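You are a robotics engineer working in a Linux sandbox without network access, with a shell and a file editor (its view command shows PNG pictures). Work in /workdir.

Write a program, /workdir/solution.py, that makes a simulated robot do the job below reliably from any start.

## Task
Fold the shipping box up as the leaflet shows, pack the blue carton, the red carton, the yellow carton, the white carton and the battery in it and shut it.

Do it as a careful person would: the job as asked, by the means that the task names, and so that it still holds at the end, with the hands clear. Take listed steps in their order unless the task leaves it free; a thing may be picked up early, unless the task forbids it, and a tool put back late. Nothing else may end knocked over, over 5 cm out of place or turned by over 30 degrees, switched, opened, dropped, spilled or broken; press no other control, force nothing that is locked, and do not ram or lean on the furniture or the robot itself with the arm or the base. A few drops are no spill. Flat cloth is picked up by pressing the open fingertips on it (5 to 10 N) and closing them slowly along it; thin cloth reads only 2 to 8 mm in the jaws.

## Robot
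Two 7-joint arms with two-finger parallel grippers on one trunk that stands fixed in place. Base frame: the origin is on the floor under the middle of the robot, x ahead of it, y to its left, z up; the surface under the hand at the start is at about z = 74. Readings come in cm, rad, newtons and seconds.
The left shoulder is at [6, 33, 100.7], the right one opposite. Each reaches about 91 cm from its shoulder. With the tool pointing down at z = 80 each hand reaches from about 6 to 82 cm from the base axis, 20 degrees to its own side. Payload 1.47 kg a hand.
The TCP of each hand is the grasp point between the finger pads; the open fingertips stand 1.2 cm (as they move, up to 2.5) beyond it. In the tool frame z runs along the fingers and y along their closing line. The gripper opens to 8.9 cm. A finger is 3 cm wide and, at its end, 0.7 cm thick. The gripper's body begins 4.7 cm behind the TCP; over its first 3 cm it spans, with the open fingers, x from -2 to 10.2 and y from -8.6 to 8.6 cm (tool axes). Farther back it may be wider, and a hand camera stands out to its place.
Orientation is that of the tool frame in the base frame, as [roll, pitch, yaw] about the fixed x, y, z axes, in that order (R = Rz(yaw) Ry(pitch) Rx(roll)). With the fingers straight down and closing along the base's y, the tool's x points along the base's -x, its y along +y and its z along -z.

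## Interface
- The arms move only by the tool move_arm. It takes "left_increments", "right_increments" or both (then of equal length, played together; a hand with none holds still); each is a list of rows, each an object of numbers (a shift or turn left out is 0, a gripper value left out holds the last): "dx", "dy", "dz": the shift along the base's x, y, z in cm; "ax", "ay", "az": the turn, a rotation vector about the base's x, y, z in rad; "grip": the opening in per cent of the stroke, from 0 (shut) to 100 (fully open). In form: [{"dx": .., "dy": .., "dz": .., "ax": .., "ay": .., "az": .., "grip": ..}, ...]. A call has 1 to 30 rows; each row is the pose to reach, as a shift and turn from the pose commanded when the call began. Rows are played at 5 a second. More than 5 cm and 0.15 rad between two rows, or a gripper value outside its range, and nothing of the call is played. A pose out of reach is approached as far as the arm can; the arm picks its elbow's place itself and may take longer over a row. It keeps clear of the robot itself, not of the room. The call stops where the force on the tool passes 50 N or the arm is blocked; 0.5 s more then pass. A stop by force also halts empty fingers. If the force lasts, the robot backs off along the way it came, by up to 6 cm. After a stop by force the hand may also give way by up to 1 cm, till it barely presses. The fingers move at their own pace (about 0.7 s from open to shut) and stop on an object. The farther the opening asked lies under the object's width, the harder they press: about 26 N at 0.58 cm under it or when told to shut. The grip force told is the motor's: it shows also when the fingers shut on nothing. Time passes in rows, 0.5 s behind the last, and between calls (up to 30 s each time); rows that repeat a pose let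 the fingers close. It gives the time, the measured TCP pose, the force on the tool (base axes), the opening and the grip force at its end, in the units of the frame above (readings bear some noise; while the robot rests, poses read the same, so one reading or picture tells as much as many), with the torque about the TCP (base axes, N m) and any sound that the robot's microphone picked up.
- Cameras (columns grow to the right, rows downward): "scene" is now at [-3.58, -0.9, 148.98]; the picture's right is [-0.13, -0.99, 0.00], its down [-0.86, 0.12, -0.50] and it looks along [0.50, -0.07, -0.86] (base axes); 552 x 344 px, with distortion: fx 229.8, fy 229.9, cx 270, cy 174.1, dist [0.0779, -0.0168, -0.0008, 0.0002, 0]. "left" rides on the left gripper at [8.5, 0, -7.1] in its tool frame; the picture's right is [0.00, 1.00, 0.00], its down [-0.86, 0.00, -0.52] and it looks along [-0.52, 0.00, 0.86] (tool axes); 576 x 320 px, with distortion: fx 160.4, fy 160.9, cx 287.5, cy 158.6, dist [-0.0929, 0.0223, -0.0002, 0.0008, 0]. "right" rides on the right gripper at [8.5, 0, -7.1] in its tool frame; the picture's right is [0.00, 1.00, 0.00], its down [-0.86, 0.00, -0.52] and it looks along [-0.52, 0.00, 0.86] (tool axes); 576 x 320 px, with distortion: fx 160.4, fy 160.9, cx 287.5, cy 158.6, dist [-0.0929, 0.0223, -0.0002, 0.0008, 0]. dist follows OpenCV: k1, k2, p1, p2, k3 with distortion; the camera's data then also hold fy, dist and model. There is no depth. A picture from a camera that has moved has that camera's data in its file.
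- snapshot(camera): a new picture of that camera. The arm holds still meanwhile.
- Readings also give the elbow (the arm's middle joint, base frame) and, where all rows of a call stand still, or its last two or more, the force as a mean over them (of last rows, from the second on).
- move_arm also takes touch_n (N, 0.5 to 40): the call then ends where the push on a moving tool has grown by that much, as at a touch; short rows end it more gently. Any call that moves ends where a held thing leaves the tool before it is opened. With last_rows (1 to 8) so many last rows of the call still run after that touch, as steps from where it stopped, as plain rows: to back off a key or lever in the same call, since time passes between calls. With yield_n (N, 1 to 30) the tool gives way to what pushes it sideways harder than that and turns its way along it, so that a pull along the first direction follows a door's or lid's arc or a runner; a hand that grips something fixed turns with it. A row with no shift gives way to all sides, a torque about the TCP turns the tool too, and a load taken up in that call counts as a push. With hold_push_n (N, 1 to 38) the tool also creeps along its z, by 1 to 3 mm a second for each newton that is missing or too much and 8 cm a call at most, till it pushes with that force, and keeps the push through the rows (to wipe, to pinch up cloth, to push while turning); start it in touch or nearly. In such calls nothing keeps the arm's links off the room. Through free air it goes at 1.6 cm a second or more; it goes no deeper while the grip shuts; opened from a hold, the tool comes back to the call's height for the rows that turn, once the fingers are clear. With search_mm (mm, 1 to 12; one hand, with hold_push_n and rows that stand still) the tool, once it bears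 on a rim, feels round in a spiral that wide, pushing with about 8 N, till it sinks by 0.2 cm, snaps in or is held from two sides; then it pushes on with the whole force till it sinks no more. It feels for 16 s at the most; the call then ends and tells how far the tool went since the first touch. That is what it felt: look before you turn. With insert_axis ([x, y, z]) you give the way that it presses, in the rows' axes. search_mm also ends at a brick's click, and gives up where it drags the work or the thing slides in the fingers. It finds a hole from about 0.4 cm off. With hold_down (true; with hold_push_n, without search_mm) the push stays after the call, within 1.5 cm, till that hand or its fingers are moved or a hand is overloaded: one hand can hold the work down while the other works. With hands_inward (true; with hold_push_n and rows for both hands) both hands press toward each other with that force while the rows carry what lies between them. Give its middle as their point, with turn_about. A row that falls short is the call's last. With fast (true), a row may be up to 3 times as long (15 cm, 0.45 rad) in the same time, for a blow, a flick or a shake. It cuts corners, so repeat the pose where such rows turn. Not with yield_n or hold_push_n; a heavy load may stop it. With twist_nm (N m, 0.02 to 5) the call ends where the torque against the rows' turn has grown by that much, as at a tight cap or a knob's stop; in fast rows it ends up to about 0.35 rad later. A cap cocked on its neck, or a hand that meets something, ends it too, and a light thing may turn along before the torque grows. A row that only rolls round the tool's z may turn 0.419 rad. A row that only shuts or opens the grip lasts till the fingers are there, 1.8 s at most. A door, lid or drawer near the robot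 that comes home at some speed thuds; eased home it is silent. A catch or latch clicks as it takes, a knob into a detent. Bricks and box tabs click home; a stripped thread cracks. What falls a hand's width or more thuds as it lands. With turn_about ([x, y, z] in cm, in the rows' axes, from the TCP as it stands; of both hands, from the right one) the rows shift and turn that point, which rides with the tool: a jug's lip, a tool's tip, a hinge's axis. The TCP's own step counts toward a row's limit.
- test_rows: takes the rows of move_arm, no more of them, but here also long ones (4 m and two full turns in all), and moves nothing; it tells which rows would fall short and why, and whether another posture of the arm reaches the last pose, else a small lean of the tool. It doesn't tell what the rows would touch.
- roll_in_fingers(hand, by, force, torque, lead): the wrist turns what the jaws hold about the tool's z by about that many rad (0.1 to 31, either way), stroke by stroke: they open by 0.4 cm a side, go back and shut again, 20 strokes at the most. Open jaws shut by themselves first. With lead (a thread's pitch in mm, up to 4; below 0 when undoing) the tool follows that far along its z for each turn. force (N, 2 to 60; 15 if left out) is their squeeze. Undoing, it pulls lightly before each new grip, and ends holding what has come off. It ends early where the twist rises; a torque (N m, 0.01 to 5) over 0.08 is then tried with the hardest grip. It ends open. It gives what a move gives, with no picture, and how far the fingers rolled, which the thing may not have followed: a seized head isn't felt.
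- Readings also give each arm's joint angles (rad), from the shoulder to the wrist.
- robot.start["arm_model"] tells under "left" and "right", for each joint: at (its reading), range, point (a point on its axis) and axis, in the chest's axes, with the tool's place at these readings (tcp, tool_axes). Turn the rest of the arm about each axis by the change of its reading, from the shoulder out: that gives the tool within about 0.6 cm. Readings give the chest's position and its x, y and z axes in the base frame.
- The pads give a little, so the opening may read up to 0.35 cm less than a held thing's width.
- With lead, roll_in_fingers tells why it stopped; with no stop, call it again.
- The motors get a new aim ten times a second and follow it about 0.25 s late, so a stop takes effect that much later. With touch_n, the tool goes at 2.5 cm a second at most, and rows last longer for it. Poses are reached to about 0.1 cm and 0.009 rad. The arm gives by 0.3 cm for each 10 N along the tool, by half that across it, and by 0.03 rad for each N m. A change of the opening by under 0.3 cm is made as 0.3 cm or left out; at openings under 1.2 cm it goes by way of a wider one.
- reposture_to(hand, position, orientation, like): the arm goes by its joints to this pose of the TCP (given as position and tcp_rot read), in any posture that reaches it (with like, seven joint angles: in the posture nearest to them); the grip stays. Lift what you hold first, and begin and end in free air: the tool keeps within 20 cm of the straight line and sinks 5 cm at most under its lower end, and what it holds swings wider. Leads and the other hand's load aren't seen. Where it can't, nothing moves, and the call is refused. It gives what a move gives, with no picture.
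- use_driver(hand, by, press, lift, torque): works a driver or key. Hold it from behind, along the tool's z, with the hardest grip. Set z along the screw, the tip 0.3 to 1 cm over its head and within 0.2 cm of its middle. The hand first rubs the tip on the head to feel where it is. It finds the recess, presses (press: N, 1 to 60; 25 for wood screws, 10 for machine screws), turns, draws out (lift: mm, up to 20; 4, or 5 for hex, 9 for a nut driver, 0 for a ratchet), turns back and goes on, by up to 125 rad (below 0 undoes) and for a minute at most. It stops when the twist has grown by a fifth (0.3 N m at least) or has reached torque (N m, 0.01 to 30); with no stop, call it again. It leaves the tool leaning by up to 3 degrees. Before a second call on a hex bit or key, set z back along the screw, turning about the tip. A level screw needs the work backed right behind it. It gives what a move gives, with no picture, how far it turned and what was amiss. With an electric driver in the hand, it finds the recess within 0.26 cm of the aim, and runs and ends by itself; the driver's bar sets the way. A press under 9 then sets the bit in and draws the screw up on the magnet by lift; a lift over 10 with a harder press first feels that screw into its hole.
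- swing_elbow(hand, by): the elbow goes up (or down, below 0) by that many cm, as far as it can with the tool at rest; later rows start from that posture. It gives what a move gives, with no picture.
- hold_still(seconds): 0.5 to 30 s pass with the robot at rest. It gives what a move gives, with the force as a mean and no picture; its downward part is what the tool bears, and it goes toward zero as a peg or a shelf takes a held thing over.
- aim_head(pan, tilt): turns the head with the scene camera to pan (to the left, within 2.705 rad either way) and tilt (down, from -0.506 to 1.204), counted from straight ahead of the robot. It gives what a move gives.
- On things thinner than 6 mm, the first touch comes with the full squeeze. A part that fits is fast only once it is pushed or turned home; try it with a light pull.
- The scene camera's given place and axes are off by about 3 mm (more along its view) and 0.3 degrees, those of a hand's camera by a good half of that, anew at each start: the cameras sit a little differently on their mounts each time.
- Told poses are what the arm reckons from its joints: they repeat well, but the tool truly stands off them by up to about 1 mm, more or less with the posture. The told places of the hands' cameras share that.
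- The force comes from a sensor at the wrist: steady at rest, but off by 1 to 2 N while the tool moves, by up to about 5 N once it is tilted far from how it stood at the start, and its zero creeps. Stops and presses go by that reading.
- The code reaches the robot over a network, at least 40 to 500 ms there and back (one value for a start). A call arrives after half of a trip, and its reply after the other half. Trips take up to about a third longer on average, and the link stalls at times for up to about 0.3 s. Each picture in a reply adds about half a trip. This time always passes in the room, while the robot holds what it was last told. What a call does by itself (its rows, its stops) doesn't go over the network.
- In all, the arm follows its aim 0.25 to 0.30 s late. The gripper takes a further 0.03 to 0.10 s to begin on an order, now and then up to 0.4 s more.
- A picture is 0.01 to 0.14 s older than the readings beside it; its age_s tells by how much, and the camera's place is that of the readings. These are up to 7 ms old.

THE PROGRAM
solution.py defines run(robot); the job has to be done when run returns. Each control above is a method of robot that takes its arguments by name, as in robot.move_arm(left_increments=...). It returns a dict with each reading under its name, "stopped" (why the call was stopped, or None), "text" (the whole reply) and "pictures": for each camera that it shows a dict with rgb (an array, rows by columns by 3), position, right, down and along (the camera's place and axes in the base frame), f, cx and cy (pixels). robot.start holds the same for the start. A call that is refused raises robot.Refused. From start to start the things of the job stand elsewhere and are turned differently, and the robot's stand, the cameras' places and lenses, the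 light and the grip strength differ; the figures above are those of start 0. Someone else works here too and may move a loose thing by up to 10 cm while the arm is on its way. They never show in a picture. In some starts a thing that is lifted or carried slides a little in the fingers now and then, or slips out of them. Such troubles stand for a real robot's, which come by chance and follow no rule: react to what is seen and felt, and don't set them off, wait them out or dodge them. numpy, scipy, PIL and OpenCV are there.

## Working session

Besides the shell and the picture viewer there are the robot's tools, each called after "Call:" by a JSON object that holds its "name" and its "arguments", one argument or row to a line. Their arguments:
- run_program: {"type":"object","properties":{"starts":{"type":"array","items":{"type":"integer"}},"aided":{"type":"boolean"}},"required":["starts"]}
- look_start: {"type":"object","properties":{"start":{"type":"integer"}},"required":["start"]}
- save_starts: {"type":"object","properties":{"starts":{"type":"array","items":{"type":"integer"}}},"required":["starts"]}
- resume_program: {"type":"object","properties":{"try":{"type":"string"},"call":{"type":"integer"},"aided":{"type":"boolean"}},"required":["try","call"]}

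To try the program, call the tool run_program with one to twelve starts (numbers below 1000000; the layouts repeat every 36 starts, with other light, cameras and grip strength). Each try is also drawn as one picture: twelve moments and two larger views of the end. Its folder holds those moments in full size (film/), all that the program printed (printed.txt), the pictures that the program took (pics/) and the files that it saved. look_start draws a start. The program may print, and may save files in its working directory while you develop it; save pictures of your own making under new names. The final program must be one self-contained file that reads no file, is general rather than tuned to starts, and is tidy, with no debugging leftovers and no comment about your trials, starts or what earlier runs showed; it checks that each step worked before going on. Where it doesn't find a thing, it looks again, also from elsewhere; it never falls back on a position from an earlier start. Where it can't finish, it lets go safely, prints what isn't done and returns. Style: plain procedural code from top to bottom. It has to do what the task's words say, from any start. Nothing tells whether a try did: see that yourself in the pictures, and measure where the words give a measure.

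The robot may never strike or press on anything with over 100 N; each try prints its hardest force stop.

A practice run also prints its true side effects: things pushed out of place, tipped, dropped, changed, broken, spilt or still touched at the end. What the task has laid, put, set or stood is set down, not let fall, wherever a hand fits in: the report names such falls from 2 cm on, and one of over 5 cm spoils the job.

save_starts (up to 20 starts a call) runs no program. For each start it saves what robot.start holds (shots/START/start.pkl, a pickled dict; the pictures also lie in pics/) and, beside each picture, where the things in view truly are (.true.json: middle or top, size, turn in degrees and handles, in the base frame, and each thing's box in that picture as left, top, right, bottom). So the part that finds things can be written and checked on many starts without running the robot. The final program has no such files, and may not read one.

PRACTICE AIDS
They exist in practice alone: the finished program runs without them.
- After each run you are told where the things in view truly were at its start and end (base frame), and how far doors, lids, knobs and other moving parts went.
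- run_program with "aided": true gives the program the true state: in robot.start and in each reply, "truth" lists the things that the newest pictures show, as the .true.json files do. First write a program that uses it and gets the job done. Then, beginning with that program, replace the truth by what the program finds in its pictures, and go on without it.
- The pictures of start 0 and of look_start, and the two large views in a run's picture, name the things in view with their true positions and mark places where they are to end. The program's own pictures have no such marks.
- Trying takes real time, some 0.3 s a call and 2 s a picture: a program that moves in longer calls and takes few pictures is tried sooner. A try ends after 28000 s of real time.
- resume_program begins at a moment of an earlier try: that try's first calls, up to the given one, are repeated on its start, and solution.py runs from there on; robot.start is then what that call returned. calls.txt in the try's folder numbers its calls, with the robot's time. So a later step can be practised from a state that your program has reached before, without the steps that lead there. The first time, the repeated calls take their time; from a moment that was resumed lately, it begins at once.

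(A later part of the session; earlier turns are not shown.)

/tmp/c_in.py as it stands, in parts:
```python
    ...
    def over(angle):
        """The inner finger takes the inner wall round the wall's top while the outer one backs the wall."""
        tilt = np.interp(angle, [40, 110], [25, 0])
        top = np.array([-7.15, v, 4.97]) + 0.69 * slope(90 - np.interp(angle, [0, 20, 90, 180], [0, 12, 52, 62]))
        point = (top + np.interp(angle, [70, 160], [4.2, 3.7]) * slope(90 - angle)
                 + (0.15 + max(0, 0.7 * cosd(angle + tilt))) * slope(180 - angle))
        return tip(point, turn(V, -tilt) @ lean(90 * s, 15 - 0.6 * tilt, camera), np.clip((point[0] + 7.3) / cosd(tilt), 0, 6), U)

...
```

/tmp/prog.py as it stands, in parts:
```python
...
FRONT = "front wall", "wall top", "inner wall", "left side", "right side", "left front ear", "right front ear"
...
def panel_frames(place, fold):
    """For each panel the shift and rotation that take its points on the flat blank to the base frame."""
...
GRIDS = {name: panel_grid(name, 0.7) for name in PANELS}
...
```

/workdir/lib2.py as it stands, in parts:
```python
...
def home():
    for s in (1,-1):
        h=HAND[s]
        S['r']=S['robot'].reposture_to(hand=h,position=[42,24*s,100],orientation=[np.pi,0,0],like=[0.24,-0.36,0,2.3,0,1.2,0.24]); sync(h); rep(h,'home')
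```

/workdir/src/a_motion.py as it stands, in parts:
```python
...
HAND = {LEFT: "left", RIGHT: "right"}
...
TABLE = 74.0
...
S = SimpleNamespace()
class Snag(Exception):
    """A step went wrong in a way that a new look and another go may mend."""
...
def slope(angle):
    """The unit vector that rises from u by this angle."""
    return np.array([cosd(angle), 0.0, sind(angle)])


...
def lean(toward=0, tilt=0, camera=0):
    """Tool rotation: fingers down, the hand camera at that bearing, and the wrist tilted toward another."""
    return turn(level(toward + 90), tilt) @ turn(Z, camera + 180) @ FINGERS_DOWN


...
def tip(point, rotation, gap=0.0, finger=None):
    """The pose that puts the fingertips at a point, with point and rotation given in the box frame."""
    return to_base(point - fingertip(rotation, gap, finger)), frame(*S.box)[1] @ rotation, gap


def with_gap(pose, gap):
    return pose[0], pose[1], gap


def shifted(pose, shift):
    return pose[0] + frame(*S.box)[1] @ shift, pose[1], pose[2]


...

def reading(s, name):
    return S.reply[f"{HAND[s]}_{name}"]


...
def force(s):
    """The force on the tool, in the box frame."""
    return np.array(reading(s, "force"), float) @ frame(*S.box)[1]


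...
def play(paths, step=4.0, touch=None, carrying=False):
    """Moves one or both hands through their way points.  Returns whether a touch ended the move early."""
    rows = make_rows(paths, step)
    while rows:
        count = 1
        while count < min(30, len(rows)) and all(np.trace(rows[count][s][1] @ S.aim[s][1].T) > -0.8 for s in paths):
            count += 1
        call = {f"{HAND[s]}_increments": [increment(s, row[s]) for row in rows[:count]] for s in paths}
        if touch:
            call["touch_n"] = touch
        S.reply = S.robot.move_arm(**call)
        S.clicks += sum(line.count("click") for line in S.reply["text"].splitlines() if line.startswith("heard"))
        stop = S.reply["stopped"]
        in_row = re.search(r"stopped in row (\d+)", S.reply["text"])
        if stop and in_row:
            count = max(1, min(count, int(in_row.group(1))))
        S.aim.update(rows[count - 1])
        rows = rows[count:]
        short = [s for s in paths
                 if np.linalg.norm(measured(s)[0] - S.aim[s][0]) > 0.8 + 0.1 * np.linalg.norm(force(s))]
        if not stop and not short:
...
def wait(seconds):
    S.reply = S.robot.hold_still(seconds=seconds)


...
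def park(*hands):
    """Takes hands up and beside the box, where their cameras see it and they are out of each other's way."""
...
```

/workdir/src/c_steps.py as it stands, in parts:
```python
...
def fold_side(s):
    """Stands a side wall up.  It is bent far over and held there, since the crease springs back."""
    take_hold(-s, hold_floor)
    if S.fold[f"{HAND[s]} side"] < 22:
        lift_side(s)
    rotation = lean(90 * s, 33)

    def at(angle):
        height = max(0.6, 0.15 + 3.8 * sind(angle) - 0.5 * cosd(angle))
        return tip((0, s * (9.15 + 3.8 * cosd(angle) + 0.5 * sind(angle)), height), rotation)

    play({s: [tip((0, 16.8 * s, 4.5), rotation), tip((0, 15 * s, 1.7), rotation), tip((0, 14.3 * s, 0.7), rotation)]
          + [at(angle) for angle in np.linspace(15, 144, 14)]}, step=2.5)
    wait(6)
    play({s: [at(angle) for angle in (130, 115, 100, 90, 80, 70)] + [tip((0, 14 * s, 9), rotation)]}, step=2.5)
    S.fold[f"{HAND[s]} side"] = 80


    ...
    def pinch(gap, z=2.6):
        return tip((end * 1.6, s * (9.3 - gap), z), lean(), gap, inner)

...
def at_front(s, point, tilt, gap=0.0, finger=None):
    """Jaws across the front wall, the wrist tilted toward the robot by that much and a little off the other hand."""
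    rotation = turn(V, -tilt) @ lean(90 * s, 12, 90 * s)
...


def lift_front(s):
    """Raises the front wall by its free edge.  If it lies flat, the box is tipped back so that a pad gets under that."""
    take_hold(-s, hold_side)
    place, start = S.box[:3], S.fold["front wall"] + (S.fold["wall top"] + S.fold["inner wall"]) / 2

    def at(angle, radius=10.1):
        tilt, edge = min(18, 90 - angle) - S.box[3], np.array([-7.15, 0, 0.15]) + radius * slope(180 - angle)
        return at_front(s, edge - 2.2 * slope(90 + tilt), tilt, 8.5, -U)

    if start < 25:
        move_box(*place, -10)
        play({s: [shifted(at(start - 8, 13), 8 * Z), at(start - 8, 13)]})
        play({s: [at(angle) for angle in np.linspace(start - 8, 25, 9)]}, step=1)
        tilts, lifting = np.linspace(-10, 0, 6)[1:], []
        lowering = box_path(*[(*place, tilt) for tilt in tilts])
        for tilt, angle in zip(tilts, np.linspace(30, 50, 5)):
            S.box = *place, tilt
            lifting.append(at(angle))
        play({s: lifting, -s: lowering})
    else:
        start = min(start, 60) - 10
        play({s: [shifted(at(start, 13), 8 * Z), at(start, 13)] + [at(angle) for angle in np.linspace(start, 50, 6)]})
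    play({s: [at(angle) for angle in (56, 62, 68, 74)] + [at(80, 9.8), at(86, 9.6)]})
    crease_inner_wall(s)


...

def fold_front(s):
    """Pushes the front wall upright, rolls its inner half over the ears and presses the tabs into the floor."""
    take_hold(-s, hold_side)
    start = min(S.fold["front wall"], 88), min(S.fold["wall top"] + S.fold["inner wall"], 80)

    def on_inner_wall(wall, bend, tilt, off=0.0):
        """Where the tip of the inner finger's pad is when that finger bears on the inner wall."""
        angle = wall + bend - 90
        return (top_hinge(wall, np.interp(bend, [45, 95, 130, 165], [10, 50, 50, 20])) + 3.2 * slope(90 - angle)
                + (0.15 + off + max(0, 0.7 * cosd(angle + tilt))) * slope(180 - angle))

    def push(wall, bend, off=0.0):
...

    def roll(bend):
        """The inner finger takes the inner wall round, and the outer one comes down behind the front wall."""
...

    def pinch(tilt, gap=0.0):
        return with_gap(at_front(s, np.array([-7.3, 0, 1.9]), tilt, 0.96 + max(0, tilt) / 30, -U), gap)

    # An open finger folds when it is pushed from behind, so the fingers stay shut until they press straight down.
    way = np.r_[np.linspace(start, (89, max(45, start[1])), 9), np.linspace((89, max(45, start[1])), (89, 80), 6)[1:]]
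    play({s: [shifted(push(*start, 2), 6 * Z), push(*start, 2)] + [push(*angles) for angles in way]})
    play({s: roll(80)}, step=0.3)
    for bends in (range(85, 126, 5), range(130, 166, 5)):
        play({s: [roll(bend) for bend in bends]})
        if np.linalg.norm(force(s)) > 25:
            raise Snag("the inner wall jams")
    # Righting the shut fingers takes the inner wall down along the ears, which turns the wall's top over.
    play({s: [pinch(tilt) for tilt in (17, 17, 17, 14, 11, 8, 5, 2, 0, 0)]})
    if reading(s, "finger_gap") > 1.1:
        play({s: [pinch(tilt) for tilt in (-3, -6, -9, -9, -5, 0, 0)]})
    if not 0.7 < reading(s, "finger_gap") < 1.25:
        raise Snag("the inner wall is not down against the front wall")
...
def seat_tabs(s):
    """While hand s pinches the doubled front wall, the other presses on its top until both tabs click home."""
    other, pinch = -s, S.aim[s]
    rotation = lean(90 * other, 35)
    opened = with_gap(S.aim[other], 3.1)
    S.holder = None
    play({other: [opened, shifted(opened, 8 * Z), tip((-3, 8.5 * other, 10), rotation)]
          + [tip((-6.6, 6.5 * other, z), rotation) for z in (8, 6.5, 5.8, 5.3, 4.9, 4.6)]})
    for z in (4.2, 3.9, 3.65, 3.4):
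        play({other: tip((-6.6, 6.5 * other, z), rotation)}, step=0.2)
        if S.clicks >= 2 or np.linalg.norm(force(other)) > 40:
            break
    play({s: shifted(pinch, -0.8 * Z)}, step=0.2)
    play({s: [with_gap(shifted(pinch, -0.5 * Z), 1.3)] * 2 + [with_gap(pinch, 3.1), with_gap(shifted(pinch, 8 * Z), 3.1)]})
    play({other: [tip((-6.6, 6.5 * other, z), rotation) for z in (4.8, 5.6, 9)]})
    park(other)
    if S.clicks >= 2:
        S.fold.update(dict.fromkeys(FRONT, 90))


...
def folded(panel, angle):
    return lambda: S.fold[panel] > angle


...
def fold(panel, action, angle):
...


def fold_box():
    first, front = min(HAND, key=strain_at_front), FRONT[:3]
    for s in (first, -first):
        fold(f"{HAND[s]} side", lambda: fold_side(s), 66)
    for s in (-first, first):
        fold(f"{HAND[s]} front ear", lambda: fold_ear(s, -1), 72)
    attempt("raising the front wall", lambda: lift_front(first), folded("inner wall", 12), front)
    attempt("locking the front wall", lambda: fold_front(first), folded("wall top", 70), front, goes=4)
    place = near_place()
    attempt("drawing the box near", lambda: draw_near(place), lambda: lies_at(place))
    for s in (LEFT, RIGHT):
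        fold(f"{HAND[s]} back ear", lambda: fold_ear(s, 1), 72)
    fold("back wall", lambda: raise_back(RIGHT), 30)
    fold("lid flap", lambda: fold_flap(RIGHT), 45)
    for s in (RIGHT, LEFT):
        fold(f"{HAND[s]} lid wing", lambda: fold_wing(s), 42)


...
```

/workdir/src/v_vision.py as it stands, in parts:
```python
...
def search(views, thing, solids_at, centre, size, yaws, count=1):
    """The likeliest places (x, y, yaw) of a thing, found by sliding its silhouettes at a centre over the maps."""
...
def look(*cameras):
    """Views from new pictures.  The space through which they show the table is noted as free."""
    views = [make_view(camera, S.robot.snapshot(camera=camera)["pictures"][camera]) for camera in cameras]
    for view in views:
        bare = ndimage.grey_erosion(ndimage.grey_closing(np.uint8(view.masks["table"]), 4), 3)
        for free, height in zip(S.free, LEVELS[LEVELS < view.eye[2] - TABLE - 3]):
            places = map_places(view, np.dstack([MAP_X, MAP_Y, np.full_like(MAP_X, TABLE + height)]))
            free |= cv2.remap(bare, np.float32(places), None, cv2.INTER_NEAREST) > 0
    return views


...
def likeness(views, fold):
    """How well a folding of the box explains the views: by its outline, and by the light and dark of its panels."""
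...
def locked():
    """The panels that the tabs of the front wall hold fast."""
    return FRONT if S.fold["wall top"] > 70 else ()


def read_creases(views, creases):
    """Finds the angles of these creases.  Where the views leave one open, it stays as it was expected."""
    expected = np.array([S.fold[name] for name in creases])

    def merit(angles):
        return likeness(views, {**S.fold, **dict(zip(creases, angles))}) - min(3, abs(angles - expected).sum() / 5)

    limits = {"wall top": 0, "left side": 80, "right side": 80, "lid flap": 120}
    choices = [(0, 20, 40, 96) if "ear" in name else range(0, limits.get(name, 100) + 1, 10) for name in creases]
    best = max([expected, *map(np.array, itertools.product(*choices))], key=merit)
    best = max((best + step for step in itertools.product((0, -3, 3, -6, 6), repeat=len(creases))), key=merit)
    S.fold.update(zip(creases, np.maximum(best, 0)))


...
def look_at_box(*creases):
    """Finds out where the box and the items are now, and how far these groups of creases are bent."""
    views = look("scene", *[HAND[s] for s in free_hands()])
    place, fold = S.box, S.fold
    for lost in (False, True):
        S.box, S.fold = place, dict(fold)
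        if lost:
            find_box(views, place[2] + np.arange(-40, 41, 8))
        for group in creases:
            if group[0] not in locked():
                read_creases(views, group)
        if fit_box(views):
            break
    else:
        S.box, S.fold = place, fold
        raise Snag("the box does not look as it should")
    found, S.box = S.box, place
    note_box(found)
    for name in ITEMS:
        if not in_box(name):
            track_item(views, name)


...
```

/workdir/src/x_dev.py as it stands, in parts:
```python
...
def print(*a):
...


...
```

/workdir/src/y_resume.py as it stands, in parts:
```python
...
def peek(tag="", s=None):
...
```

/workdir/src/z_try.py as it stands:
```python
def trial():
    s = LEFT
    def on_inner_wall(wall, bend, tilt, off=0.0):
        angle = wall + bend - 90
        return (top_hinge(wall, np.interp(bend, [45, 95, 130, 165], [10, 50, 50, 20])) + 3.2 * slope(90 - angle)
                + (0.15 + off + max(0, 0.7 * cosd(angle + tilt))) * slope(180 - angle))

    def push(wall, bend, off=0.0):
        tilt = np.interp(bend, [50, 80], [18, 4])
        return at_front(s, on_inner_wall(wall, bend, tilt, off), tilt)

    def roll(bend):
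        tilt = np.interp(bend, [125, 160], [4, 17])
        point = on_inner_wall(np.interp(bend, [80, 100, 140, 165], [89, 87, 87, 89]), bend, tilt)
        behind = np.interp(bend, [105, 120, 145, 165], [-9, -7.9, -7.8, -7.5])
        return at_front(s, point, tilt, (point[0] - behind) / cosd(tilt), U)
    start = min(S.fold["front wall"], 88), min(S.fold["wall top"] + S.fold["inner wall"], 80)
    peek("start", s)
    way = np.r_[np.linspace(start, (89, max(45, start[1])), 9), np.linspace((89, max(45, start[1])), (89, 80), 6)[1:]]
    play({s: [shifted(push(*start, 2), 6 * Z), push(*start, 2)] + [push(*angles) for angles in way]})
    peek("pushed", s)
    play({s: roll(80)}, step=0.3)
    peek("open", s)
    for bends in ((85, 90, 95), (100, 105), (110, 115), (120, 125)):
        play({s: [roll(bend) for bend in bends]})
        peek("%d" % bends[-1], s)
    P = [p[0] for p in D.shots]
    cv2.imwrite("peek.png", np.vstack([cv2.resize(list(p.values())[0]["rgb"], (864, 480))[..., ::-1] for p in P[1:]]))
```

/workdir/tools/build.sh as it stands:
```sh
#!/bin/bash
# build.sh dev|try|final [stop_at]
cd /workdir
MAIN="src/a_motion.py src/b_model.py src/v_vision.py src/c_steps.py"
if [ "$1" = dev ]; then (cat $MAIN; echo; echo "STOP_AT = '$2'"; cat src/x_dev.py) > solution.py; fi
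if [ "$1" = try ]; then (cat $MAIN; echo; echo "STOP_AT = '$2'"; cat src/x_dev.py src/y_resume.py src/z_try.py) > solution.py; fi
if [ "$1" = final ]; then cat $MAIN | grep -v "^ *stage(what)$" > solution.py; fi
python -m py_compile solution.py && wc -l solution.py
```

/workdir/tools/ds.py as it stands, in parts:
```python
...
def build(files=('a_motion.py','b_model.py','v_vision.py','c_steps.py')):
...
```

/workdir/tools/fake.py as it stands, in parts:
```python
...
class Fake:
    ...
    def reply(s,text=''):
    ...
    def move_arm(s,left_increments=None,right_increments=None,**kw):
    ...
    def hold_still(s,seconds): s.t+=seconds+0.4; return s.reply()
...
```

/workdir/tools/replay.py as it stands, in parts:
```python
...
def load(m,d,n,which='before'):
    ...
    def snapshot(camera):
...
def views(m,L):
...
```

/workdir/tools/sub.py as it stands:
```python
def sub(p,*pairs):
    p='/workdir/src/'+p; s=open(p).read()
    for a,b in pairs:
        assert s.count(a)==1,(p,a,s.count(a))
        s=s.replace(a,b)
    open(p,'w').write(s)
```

Call:
{"name": "resume_program", "arguments": {
  "try": "063_start16",
  "call": 125,
  "aided": true
}}

```text
start 16: the program ran to its end; ended at 258 s after 27 calls; force stops 0; side effects: order box inner is still touched; order box right side is still touched; picture: runs/067_start16/film.png
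truly, at the start (base frame, cm): shipping box middle [61.1, -19.6, 74.1], turned -98.0 degrees; carton middle [47.2, -36.5, 75.0], turned -163.0 degrees; shipping box inside top [61.3, -19.6, 74.3], turned -98.0 degrees; carton middle [58.4, 5.7, 75.0], turned -1.0 degrees; carton middle [64.0, -38.1, 74.9], turned -13.0 degrees; carton middle [62.8, 16.4, 75.0], turned -34.0 degrees; battery middle [72.4, 9.0, 74.8], turned -35.0 degrees; shipping box inner wall middle [46.2, -17.5, 74.1], turned to 0.0 degrees (shut 90.0, open 0.0); shipping box right front ear middle [49.8, -29.7, 74.1], turned to -0.0 degrees (shut 90.0, open 0.0); shipping box wall top middle [48.9, -17.9, 74.1], turned to -0.0 degrees (shut 90.0, open 0.0); shipping box front wall middle [51.6, -18.3, 74.1], turned to -0.0 degrees (shut 90.0, open 0.0); shipping box left front ear middle [53.1, -6.8, 74.1], turned to -0.0 degrees (shut 90.0, open 0.0); polish bottle middle [49.2, 27.0, 78.4], turned -90.0 degrees; shipping box right side middle [59.5, -31.1, 74.1], turned to 0.0 degrees (shut 90.0, open 0.0); pick tin middle [42.2, 30.5, 75.4], turned -90.0 degrees; shipping box left side middle [62.7, -8.1, 74.1], turned to 0.0 degrees (shut 90.0, open 0.0)
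truly, at the end (base frame, cm): shipping box middle [60.5, -19.6, 74.1], turned -99.0 degrees; carton middle [47.2, -36.5, 75.0], turned -163.0 degrees; shipping box inside top [60.6, -19.6, 74.3], turned -99.0 degrees; carton middle [58.4, 5.7, 75.0], turned -1.0 degrees; carton middle [70.1, -37.5, 74.9], turned -11.0 degrees; carton middle [62.8, 16.4, 75.0], turned -34.0 degrees; shipping box right side middle [59.1, -28.6, 76.6], turned to 91.2 degrees (shut 90.0, open 0.0); shipping box inner wall middle [55.9, -18.9, 79.2], turned to 89.1 degrees (shut 90.0, open 0.0); shipping box wall top middle [53.6, -18.5, 79.3], turned to 10.9 degrees (shut 90.0, open 0.0); shipping box front wall middle [53.4, -18.5, 76.6], turned to 90.9 degrees (shut 90.0, open 0.0); shipping box left front ear middle [55.1, -12.0, 77.0], turned to 97.4 degrees (shut 90.0, open 0.0); shipping box right back ear middle [68.5, -30.1, 76.5], turned to -1.0 degrees (shut 90.0, open 0.0); shipping box right front ear middle [53.3, -24.8, 76.5], turned to 100.5 degrees (shut 90.0, open 0.0); shipping box left side middle [61.9, -10.2, 76.5], turned to 80.7 degrees (shut 90.0, open 0.0); shipping box back wall middle [69.9, -21.1, 74.1], turned to 0.0 degrees (shut 90.0, open 0.0); shipping box right lid wing middle [77.6, -32.9, 74.2], turned to 0.8 degrees (shut 90.0, open 0.0)
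truly, parts that move: shipping box inner wall turns from 90 (shut) to 0 (open) degrees: 0 at the start, 0 to 89.1 on the way, 89.1 at the end; shipping box right front ear turns from 90 (shut) to 0 (open) degrees: -0 at the start, -1.1 to 167.2 on the way, 100.5 at the end; shipping box wall top turns from 90 (shut) to 0 (open) degrees: -0 at the start, -3.4 to 14.5 on the way, 10.9 at the end; shipping box front wall turns from 90 (shut) to 0 (open) degrees: -0 at the start, -0 to 91.3 on the way, 90.9 at the end; shipping box left front ear turns from 90 (shut) to 0 (open) degrees: -0 at the start, -1.1 to 166.1 on the way, 97.4 at the end; shipping box right side turns from 90 (shut) to 0 (open) degrees: 0 at the start, 0 to 134.8 on the way, 91.2 at the end; shipping box left side turns from 90 (shut) to 0 (open) degrees: 0 at the start, 0 to 134.8 on the way, 80.7 at the end; shipping box left back ear turns from 90 (shut) to 0 (open) degrees: 0 at the start, -1.1 to 0.1 on the way, -1 at the end
start fw40 wt1 iw24 snan/91 e97/97 d[-0.1  0.  -0.5] [-2.2 20.9 17.1] g0.00 [-0.1 -0.1  0.8]
pushed fw91 wt14 iw59 s76/91 e99/109 d[ 0.   0.1 -0.5] [-3.7  1.1  6.9] g0.00 [-3.   0.6  4.1]
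open fw91 wt12 iw61 s76/91 e98/106 d[ 0.   0.1 -0.5] [-6.2  1.2  6.8] g5.32 [-0.8 -0.8  3.3]
95 fw91 wt12 iw68 s76/91 e98/104 d[ 0.   0.1 -0.5] [-5.8  1.1  6.3] g5.40 [0.7 0.1 7.2]
105 fw91 wt11 iw75 s77/91 e98/103 d[ 0.   0.1 -0.5] [-5.8  1.1  5.9] g5.40 [1.1 0.2 7.8]
115 fw91 wt11 iw84 s80/91 e98/100 d[ 0.   0.1 -0.5] [-5.6  1.1  5.3] g4.48 [0.7 0.2 8.1]
125 fw91 wt11 iw89 s81/91 e97/100 d[ 0.   0.1 -0.5] [-5.3  1.1  5.2] g3.84 [ 1.3  0.1 10.3]
```

```bash
cd /workdir; python - <<'E'
s=open('/workdir/src/z_try.py').read()
s=s.replace('''    peek("start", s)
''','''    play({-s: tip((2.5, 9.15 * -s, 0.55), lean(90 * s, -1.0), 0)})
    peek("start", s)
''')
open('/workdir/src/z_try.py','w').write(s)
E
tools/res.sh 063_start16 125; grep "== locking" runs/063_start{17,35}/log.txt
```

```text
1808 solution.py
runs/063_start17/log.txt:== locking the front wall  (call 115, t=218)
runs/063_start35/log.txt:== locking the front wall  (call 115, t=232)
```

Call:
{"name": "resume_program", "arguments": {
  "try": "063_start16",
  "call": 125,
  "aided": true
}}

```text
start 16: the program ran to its end; ended at 259 s after 28 calls; force stops 0; side effects: order box inner is still touched; order box right side is still touched; picture: runs/068_start16/film.png
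truly, at the start (base frame, cm): shipping box middle [61.1, -19.6, 74.1], turned -98.0 degrees; carton middle [47.2, -36.5, 75.0], turned -163.0 degrees; shipping box inside top [61.3, -19.6, 74.3], turned -98.0 degrees; carton middle [58.4, 5.7, 75.0], turned -1.0 degrees; carton middle [64.0, -38.1, 74.9], turned -13.0 degrees; carton middle [62.8, 16.4, 75.0], turned -34.0 degrees; battery middle [72.4, 9.0, 74.8], turned -35.0 degrees; shipping box inner wall middle [46.2, -17.5, 74.1], turned to 0.0 degrees (shut 90.0, open 0.0); shipping box right front ear middle [49.8, -29.7, 74.1], turned to -0.0 degrees (shut 90.0, open 0.0); shipping box wall top middle [48.9, -17.9, 74.1], turned to -0.0 degrees (shut 90.0, open 0.0); shipping box front wall middle [51.6, -18.3, 74.1], turned to -0.0 degrees (shut 90.0, open 0.0); shipping box left front ear middle [53.1, -6.8, 74.1], turned to -0.0 degrees (shut 90.0, open 0.0); polish bottle middle [49.2, 27.0, 78.4], turned -90.0 degrees; shipping box right side middle [59.5, -31.1, 74.1], turned to 0.0 degrees (shut 90.0, open 0.0); pick tin middle [42.2, 30.5, 75.4], turned -90.0 degrees; shipping box left side middle [62.7, -8.1, 74.1], turned to 0.0 degrees (shut 90.0, open 0.0)
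truly, at the end (base frame, cm): shipping box middle [60.6, -19.6, 74.1], turned -99.0 degrees; carton middle [47.2, -36.5, 75.0], turned -163.0 degrees; shipping box inside top [60.7, -19.6, 74.3], turned -99.0 degrees; carton middle [58.4, 5.7, 75.0], turned -1.0 degrees; carton middle [70.1, -37.5, 74.9], turned -11.0 degrees; carton middle [62.8, 16.4, 75.0], turned -34.0 degrees; shipping box right side middle [59.2, -28.7, 76.6], turned to 88.8 degrees (shut 90.0, open 0.0); shipping box inner wall middle [56.0, -18.9, 79.2], turned to 88.8 degrees (shut 90.0, open 0.0); shipping box wall top middle [53.6, -18.5, 79.3], turned to 10.9 degrees (shut 90.0, open 0.0); shipping box front wall middle [53.5, -18.5, 76.6], turned to 90.9 degrees (shut 90.0, open 0.0); shipping box left front ear middle [55.2, -12.0, 77.0], turned to 97.3 degrees (shut 90.0, open 0.0); shipping box right back ear middle [68.6, -30.2, 76.5], turned to -1.0 degrees (shut 90.0, open 0.0); shipping box right front ear middle [53.3, -24.9, 76.6], turned to 98.9 degrees (shut 90.0, open 0.0); shipping box left side middle [62.0, -10.2, 76.5], turned to 80.6 degrees (shut 90.0, open 0.0); shipping box back wall middle [70.0, -21.1, 74.1], turned to 0.0 degrees (shut 90.0, open 0.0); shipping box right lid wing middle [77.7, -32.9, 74.2], turned to 0.8 degrees (shut 90.0, open 0.0)
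truly, parts that move: shipping box inner wall turns from 90 (shut) to 0 (open) degrees: 0 at the start, 0 to 88.8 on the way, 88.8 at the end; shipping box right front ear turns from 90 (shut) to 0 (open) degrees: -0 at the start, -0 to 108.7 on the way, 98.9 at the end; shipping box wall top turns from 90 (shut) to 0 (open) degrees: -0 at the start, -0 to 14.6 on the way, 10.9 at the end; shipping box front wall turns from 90 (shut) to 0 (open) degrees: -0 at the start, -0 to 91.3 on the way, 90.9 at the end; shipping box left front ear turns from 90 (shut) to 0 (open) degrees: -0 at the start, -0 to 98.9 on the way, 97.3 at the end; shipping box right side turns from 90 (shut) to 0 (open) degrees: 0 at the start, 0 to 91.3 on the way, 88.8 at the end; shipping box left side turns from 90 (shut) to 0 (open) degrees: 0 at the start, 0 to 80.6 on the way, 80.6 at the end; shipping box right back ear turns from 90 (shut) to 0 (open) degrees: -1 at the start, -1 to -1 on the way, -1 at the end
start fw40 wt1 iw24 snan/89 e97/97 d[0.  0.1 0.5] [-2.2 20.9 17.1] g0.00 [-0.1 -0.2  1.1]
pushed fw91 wt15 iw58 s75/89 e99/109 d[ 0.1  0.1 -0.5] [-3.7  1.1  6.9] g0.00 [-3.2  0.5  4. ]
open fw91 wt12 iw60 s76/89 e98/106 d[ 0.1  0.1 -0.5] [-6.2  1.1  6.8] g5.36 [-0.7 -0.7  3.3]
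95 fw91 wt12 iw67 s76/89 e98/105 d[ 0.1  0.1 -0.5] [-5.9  1.1  6.3] g5.45 [ 0.4 -0.6  7.1]
105 fw91 wt11 iw75 s77/89 e98/104 d[ 0.1  0.1 -0.5] [-5.8  1.1  5.9] g5.48 [ 0.9 -0.9  8.4]
115 fw91 wt11 iw84 s80/89 e98/99 d[ 0.1  0.1 -0.5] [-5.6  1.1  5.4] g4.52 [1.1 0.2 8.6]
125 fw91 wt11 iw89 s80/89 e97/99 d[ 0.1  0.1 -0.5] [-5.3  1.1  5.2] g3.92 [ 1.5  0.4 10.6]
```

```bash
cd /workdir; sed -i '/lean(90 \* s, -1.0)/d' src/z_try.py; tools/res.sh 063_start17 115
```

```text
1807 solution.py
```

Call:
{"name": "resume_program", "arguments": {
  "try": "063_start17",
  "call": 115,
  "aided": true
}}

```text
start 17: the program ran to its end; ended at 235 s after 27 calls; force stops 0; side effects: order box inner is still touched; order box right side is still touched; picture: runs/069_start17/film.png
truly, at the start (base frame, cm): shipping box middle [51.4, 5.6, 74.1], turned -102.0 degrees; carton middle [51.7, -19.1, 75.0], turned -41.0 degrees; shipping box inside top [51.6, 5.6, 74.3], turned -102.0 degrees; carton middle [53.2, 24.5, 75.0], turned -7.0 degrees; carton middle [63.2, -23.2, 74.9], turned -81.0 degrees; carton middle [50.0, 31.6, 75.0], turned -21.0 degrees; battery middle [66.9, 23.5, 74.8], turned -144.0 degrees; shipping box right back ear middle [58.2, -7.7, 74.1], turned to 0.0 degrees (shut 90.0, open 0.0); shipping box right side middle [48.9, -5.7, 74.1], turned to 0.0 degrees (shut 90.0, open 0.0); shipping box right lid wing middle [67.6, -8.7, 74.1], turned to 0.0 degrees (shut 90.0, open 0.0); shipping box back wall middle [60.7, 3.5, 74.1], turned to -0.0 degrees (shut 90.0, open 0.0); shipping box right front ear middle [39.4, -3.6, 74.1], turned to -0.0 degrees (shut 90.0, open 0.0); polish bottle middle [44.2, 37.0, 78.4],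 turned -90.0 degrees; shipping box lid middle [69.6, 1.6, 74.1], turned to 0.0 degrees (shut 90.0, open 0.0); pick tin middle [37.2, 40.5, 75.4], turned -90.0 degrees; shipping box left front ear middle [44.4, 19.0, 74.1], turned to -0.0 degrees (shut 90.0, open 0.0)
truly, at the end (base frame, cm): shipping box middle [51.2, 5.4, 74.1], turned -103.0 degrees; carton middle [51.7, -19.1, 75.0], turned -41.0 degrees; shipping box inside top [51.4, 5.4, 74.3], turned -103.0 degrees; carton middle [53.2, 24.5, 75.0], turned -7.0 degrees; carton middle [63.2, -23.2, 74.9], turned -81.0 degrees; carton middle [50.0, 31.6, 75.0], turned -21.0 degrees; shipping box wall top middle [44.3, 7.0, 79.3], turned to 13.6 degrees (shut 90.0, open 0.0); shipping box right side middle [49.2, -3.4, 76.6], turned to 91.3 degrees (shut 90.0, open 0.0); shipping box inner wall middle [46.5, 6.5, 78.6], turned to 102.4 degrees (shut 90.0, open 0.0); shipping box front wall middle [44.2, 7.0, 76.6], turned to 89.7 degrees (shut 90.0, open 0.0); shipping box left front ear middle [46.1, 13.3, 76.9], turned to 90.7 degrees (shut 90.0, open 0.0); shipping box right back ear middle [58.5, -5.6, 76.5], turned to -0.8 degrees (shut 90.0, open 0.0); shipping box right front ear middle [43.6, 0.8, 76.5], turned to 98.1 degrees (shut 90.0, open 0.0); shipping box left side middle [53.3, 14.7, 76.5], turned to 82.1 degrees (shut 90.0, open 0.0); shipping box back wall middle [60.6, 3.3, 74.1], turned to 0.0 degrees (shut 90.0, open 0.0); shipping box right lid wing middle [67.4, -9.0, 74.2], turned to 0.8 degrees (shut 90.0, open 0.0)
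truly, parts that move: shipping box right back ear turns from 90 (shut) to 0 (open) degrees: 0 at the start, -0.9 to 0.1 on the way, -0.8 at the end; shipping box right side turns from 90 (shut) to 0 (open) degrees: 0 at the start, 0 to 134.7 on the way, 91.3 at the end; shipping box right lid wing turns from 90 (shut) to 0 (open) degrees: 0 at the start, 0 to 0.8 on the way, 0.8 at the end; shipping box back wall turns from 90 (shut) to 0 (open) degrees: -0 at the start, -0 to 2.5 on the way, 0 at the end; shipping box right front ear turns from 90 (shut) to 0 (open) degrees: -0 at the start, -0.9 to 167.1 on the way, 98.1 at the end; shipping box lid turns from 90 (shut) to 0 (open) degrees: 0 at the start, 0 to 7.1 on the way, 7.1 at the end; shipping box left front ear turns from 90 (shut) to 0 (open) degrees: -0 at the start, -1.8 to 168.7 on the way, 90.7 at the end; shipping box left side turns from 90 (shut) to 0 (open) degrees: 0 at the start, 0 to 135.2 on the way, 82.1 at the end
start fw40 wt1 iw23 snan/91 e96/98 d[-0.1  0.1 -0.3] [-3.7 20.8 17. ] g0.00 [ 0.5 -0.1 -0.4]
pushed fw91 wt17 iw59 s79/91 e96/109 d[-0.1  0.1 -0.3] [-3.8  1.1  6.8] g0.00 [-2.1  0.4  3. ]
open fw91 wt16 iw61 s79/91 e96/104 d[-0.1  0.1 -0.3] [-6.2  1.2  6.7] g5.33 [ 0.7 -0.   2.5]
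95 fw91 wt16 iw74 s79/91 e96/98 d[-0.1  0.1 -0.3] [-6.1  1.2  5.8] g5.36 [1.3 0.4 3.6]
105 fw91 wt16 iw80 s80/91 e96/98 d[-0.1  0.1 -0.3] [-6.   1.2  5.5] g5.36 [0.9 0.2 5.9]
115 fw91 wt13 iw90 s81/91 e94/98 d[-0.1  0.1 -0.3] [-5.7  1.1  5.1] g4.47 [ 1.  -0.2  7.1]
125 fw90 wt14 iw102 s82/91 e91/98 d[-0.1  0.1 -0.3] [-5.8  1.1  4.3] g3.85 [ 1.1 -0.8  3.3]
```

```bash
cd /workdir/tools; cat > /tmp/e2.py <<'E'
from sub import sub
sub('a_motion.py',
('''def reading(s, name):''','''def heed(reply):
    """Counts the clicks that a reply reports, and returns it."""
    S.clicks += sum(line.count("click") for line in reply["text"].splitlines() if line.startswith("heard"))
    return reply


def reading(s, name):'''),
('''        S.reply = S.robot.move_arm(**call)
        S.clicks += sum(line.count("click") for line in S.reply["text"].splitlines() if line.startswith("heard"))
''','''        S.reply = heed(S.robot.move_arm(**call))
'''),
('''    S.reply = S.robot.hold_still(seconds=seconds)''','''    S.reply = heed(S.robot.hold_still(seconds=seconds))'''),
)
sub('v_vision.py',
('''S.robot.snapshot(camera=camera)["pictures"][camera]) for camera in cameras]''','''heed(S.robot.snapshot(camera=camera))["pictures"][camera]) for camera in cameras]'''),
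('''    """The panels that the tabs of the front wall hold fast."""
    return FRONT if S.fold["wall top"] > 70 else ()
''','''    """The panels that are held fast once both tabs of the front wall have clicked home."""
    return FRONT if S.clicks >= 2 else ()


def flap_fits(fold):
    """Whether the lid's flap lies on one side of the front wall or above it, rather than through it."""
    shift, rotation = panel_frames((0, 0, 0), fold)["lid flap"]
    u, _, z = (shift + GRIDS["lid flap"] @ rotation.T).T
    return not ((np.abs(u + 7.1) < 0.4) & (z < TABLE + 4.3)).any()
'''),
('''        return likeness(views, {**S.fold, **dict(zip(creases, angles))}) - min(3, abs(angles - expected).sum() / 5)
''','''        fold = {**S.fold, **dict(zip(creases, angles))}
        return likeness(views, fold) - min(3, abs(angles - expected).sum() / 5) if flap_fits(fold) else -np.inf
'''),
('''    place, fold = S.box, S.fold
    for lost''','''    place, fold = S.box, {**S.fold, **dict.fromkeys(locked(), 90)}
    for lost'''),
)
sub('c_steps.py',
('''np.linspace(15, 144, 14)]}''','''np.linspace(15, 156, 15)]}'''),
('''for angle in (130, 115, 100, 90, 80, 70)]''','''for angle in (142, 128, 114, 100, 90, 80, 70)]'''),
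('''    S.fold[f"{HAND[s]} side"] = 80''','''    S.fold[f"{HAND[s]} side"] = 84'''),
('''    def pinch(tilt, gap=0.0):
        return with_gap(at_front(s, np.array([-7.3, 0, 1.9]), tilt, 0.96 + max(0, tilt) / 30, -U), gap)

    # An open finger folds when it is pushed from behind, so the fingers stay shut until they press straight down.
    way = np.r_[np.linspace(start, (89, max(45, start[1])), 9), np.linspace((89, max(45, start[1])), (89, 80), 6)[1:]]
    play({s: [shifted(push(*start, 2), 6 * Z), push(*start, 2)] + [push(*angles) for angles in way]})
    play({s: roll(80)}, step=0.3)
    for bends in (range(85, 126, 5), range(130, 166, 5)):
        play({s: [roll(bend) for bend in bends]})
        if np.linalg.norm(force(s)) > 25:
            raise Snag("the inner wall jams")
    # Righting the shut fingers takes the inner wall down along the ears, which turns the wall's top over.
    play({s: [pinch(tilt) for tilt in (17, 17, 17, 14, 11, 8, 5, 2, 0, 0)]})
    if reading(s, "finger_gap") > 1.1:
        play({s: [pinch(tilt) for tilt in (-3, -6, -9, -9, -5, 0, 0)]})
    if not 0.7''','''    def prop(wall, gap=8.5, off=0.0):
        """The outer finger's pad bears on the front wall, just under its top."""
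        return at_front(s, np.array([-7.3 - off, 0, 0.15]) + 4.8 * slope(180 - wall), 24, gap, -U)

    if start[1] < 68:
        # An open finger folds when it is pushed from behind, so the fingers stay shut until they press straight down.
        upright = 89, max(45, start[1])
        way = np.r_[np.linspace(start, upright, 9), np.linspace(upright, (89, 80), 6)[1:]]
        play({s: [shifted(push(*start, 2), 6 * Z), push(*start, 2)] + [push(*angles) for angles in way]})
        play({s: roll(80)}, step=0.3)
        play({s: [roll(bend) for bend in range(85, 116, 5)]})
    else:
        # An inner wall that is bent over already would only fold further under a push.
        play({s: [shifted(prop(start[0], off=2), 8 * Z), prop(start[0], off=2)]
              + [prop(wall) for wall in np.linspace(start[0], 89, 10)]})
        play({s: [prop(89, 4.4), roll(115)]}, step=0.3)
    for last in (135, 150, 165):
        # The free ear may stick under the inner wall; easing off and coming again lets it slide home.
        play({s: [roll(bend) for bend in range(last - 15, last + 1, 5)]})
        for _ in range(3):
            if np.linalg.norm(force(s)) > (last - 90) / 3:
                play({s: [roll(last - back) for back in (8, 16, 24, 16, 8, 0)]})
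        if np.linalg.norm(force(s)) > 32:
            raise Snag("the inner wall jams")
    play({s: [pinch_front(s, tilt) for tilt in (17, 17, 17, 14, 11, 8, 5, 2, 0, 0)]})
    for _ in range(2):
        if reading(s, "finger_gap") > 1.05:
            shear_front(s)
    if not 0.7'''),
('''def fold_front(s):''','''def pinch_front(s, tilt):
    """Shut fingers on the doubled front wall, the outer one at the same place whatever the tilt."""
    return with_gap(at_front(s, np.array([-7.3, 0, 1.9]), tilt, 0.96 + max(0, tilt) / 30, -U), 0)


def shear_front(s):
    """Rocks the shut fingers, which takes the inner wall down along the ears and so turns the wall's top over."""
    play({s: [pinch_front(s, tilt) for tilt in (-3, -6, -9, -9, -5, 0, 0)]})


def fold_front(s):'''),
('''min(S.fold["wall top"] + S.fold["inner wall"], 80)''','''S.fold["wall top"] + S.fold["inner wall"]'''),
('''for z in (8, 6.5, 5.8, 5.3, 4.9, 4.6)]})
    for z in (4.2, 3.9, 3.65, 3.4):
        play({other: tip((-6.6, 6.5 * other, z), rotation)}, step=0.2)
        if S.clicks >= 2 or np.linalg.norm(force(other)) > 40:
            break
''','''for z in (8, 6.5, 5.8, 5.4)]})
    for _ in range(12):
        lack = 36 - np.linalg.norm(force(other))
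        if locked():
            break
        if lack > 3:
            play({other: shifted(S.aim[other], -min(0.4, lack / 45) * Z)}, step=0.2)
        else:
            shear_front(s)
'''),
('''    park(other)
    if S.clicks >= 2:
        S.fold.update(dict.fromkeys(FRONT, 90))
''',''),
('''lambda: fold_front(first), folded("wall top", 70), front, goes=4)''','''lambda: fold_front(first), locked, front, goes=5)'''),
)
sub('v_vision.py',('''"left side": 80, "right side": 80''','''"left side": 90, "right side": 90'''))
E
PYTHONPATH=. python /tmp/e2.py; cd ..; grep -n "limits = " src/v_vision.py; sed -n '/^def seat_tabs/,/^def lid_hinge/p' src/c_steps.py
```

```text
264:    limits = {"wall top": 0, "left side": 90, "right side": 90, "lid flap": 120}
def seat_tabs(s):
    """While hand s pinches the doubled front wall, the other presses on its top until both tabs click home."""
    other, pinch = -s, S.aim[s]
    rotation = lean(90 * other, 35)
    opened = with_gap(S.aim[other], 3.1)
    S.holder = None
    play({other: [opened, shifted(opened, 8 * Z), tip((-3, 8.5 * other, 10), rotation)]
          + [tip((-6.6, 6.5 * other, z), rotation) for z in (8, 6.5, 5.8, 5.4)]})
    for _ in range(12):
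        lack = 36 - np.linalg.norm(force(other))
        if locked():
            break
        if lack > 3:
            play({other: shifted(S.aim[other], -min(0.4, lack / 45) * Z)}, step=0.2)
        else:
            shear_front(s)
    play({s: shifted(pinch, -0.8 * Z)}, step=0.2)
    play({s: [with_gap(shifted(pinch, -0.5 * Z), 1.3)] * 2 + [with_gap(pinch, 3.1), with_gap(shifted(pinch, 8 * Z), 3.1)]})
    play({other: [tip((-6.6, 6.5 * other, z), rotation) for z in (4.8, 5.6, 9)]})


def lid_hinge(wall):
```

```bash
cd /workdir; sed -i 's/"left side": 90, "right side": 90, "lid flap"/"left side": 80, "right side": 80, "lid flap"/' src/v_vision.py; tools/build.sh dev "drawing the box near"; cat tools/replay.py tools/ds.py | head -70
```

```text
1787 solution.py
"""replays the looks of a dev run offline: re.py DIR [first last]"""
import sys; sys.path.insert(0,'/workdir/tools')
from ds import *
def load(m,d,n,which='before'):
    L=pickle.load(open('/workdir/runs/%s/look%03d.pkl'%(d,n),'rb')); S=m.S
    vars(S).update(pickle.loads(L[which])); S.holder=S.holder and (S.holder[0],getattr(m,S.holder[1]))
    fs=[f for f in sorted(glob.glob('/workdir/runs/%s/state*.pkl'%d),key=lambda f:int(f.split('state')[1][:-4])) if int(f.split('state')[1][:-4])<=L['call']]
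    free=pickle.load(open(fs[-1],'rb'))[1]
    S.free=np.unpackbits(free)[:len(m.LEVELS)*m.MAP_X.size].reshape(len(m.LEVELS),*m.MAP_X.shape)>0
    shots=list(L['shots']); S.reply=shots[0][2]
    def snapshot(camera):
        p,t,r=shots.pop(0); S.reply=r; return dict(pictures=p)
    S.robot=types.SimpleNamespace(snapshot=snapshot)
    return L
def views(m,L):
    out=[]
    for p,t,r in L['shots']:
        m.S.reply=r
        for c in p: out.append(m.make_view(c,p[c]))
    return out
import pickle,glob,types,sys,numpy as np,cv2
sys.path.insert(0,'/workdir/tools')
def build(files=('a_motion.py','b_model.py','v_vision.py','c_steps.py')):
    import os
    src=''.join(open('/workdir/src/'+f).read() for f in files if os.path.exists('/workdir/src/'+f))
    m=types.ModuleType('m'); exec(compile(src,'prog','exec'),m.__dict__); open('/tmp/prog.py','w').write(src); return m
def look(run,start,n): return pickle.load(open('/workdir/runs/%03d_start%d/look%03d.pkl'%(run,start,n),'rb'))
def tile(ims,cols):
    h=max(i.shape[0] for i in ims); w=max(i.shape[1] for i in ims); rows=-(-len(ims)//cols)
    M=np.zeros((rows*h,cols*w,3),np.uint8)
    for k,i in enumerate(ims): M[k//cols*h:k//cols*h+i.shape[0],k%cols*w:k%cols*w+i.shape[1]]=i
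    return M
def save(M,name='a'): cv2.imwrite('/workdir/view/%s.png'%name,M[...,::-1])
from kin import ARM
from scipy.spatial.transform import Rotation
def setup(m,L,start=None):
    """puts the program's state as it was at that look"""
    S=m.S; S.reply={}
    for s,h in m.HAND.items():
        p,R,g,q=L['hands'][s]; S.reply.update({h+'_position':p,h+'_tcp_rot':Rotation.from_matrix(R).as_euler('xyz'),h+'_finger_gap':g,h+'_elbow':ARM[h].fk(np.array(q))[2][3]})
    S.box,S.fold=L['box'],dict(L['fold'])
    if start is not None:
        import fake2
        o=fake2.origin(start); S.table_front,S.mat_edge,S.mat_colour=o[0]-13.3,o[1]-69,{}; S.mount={c:np.zeros(6) for c in ("scene","left","right")}
COL={'table':(0,110,0),'card':(200,160,100),'blue carton':(0,0,255),'red carton':(255,0,0),'yellow carton':(255,255,0),'white carton':(255,255,255),'battery':(255,0,255)}
def paint(m,v,solids=None,cut=None):
    cut=cut or (slice(0,m.MAP_X.shape[0]),slice(0,m.MAP_X.shape[1]))
    im=np.zeros(v.seen.shape+(3,),np.uint8); im[v.seen]=70
    for k,c in COL.items(): im[v.masks[k]]=c
    im=im[cut].copy()
    if solids is not None:
        s=m.silhouette(v,solids,cut)>0.5; e=s&~cv2.erode(s.astype(np.uint8),np.ones((3,3))).astype(bool); im[e]=(0,255,255)
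    return np.ascontiguousarray(im.transpose(1,0,2)[::-1,::-1])
```

```bash
cd /workdir; export OMP_NUM_THREADS=1; cat > tools/flap.py <<'E'
from replay import *
import re
m=build(); S=m.S
for d in sorted(glob.glob('/workdir/runs/059_start*')+glob.glob('/workdir/runs/063_start*')):
    txt=open(d+'/log.txt').read()
    g=re.search(r'== tucking.*\n   L(\d+)',txt)
    if not g: continue
    d=d.split('/')[-1]; L=load(m,d,int(g.group(1))); V=views(m,L)
    base=m.likeness(V,S.fold); best=[]
    for lid in range(60,101,5):
        for flap in range(0,71,10):
            f={**S.fold,'lid':lid,'lid flap':flap}
            if m.flap_fits(f): best.append((m.likeness(V,f)-base,lid,flap))
    m.read_creases(V,['lid','lid flap'])
    print(d,'%.1f %d %d'%max(best),'->',S.fold['lid'],S.fold['lid flap'])
E
cd tools; python flap.py
```

```text
059_start1 -42.4 85 50 -> 90 90
059_start10 -2.5 85 0 -> 87 90
059_start12 -25.4 90 20 -> 93 90
059_start15 -1.2 90 0 -> 90 90
059_start17 -16.6 90 30 -> 93 90
059_start2 -24.5 85 50 -> 90 90
059_start21 -34.4 85 50 -> 90 90
059_start28 -2.4 90 0 -> 90 90
059_start33 -32.1 85 0 -> 90 90
059_start35 -16.7 85 0 -> 90 90
059_start5 -3.7 85 10 -> 87 90
059_start8 -19.3 85 40 -> 87 90
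063_start10 -6.2 90 0 -> 90 90
063_start11 -2.9 90 0 -> 90 90
063_start17 -27.8 100 70 -> 93 90
063_start25 -30.2 85 50 -> 90 90
063_start32 -17.0 85 40 -> 87 90
063_start33 -15.2 85 0 -> 90 90
063_start34 -37.4 100 70 -> 93 90
063_start35 -1.8 90 0 -> 90 90
063_start4 -35.6 85 40 -> 87 90
063_start7 -2.2 85 40 -> 87 90
```

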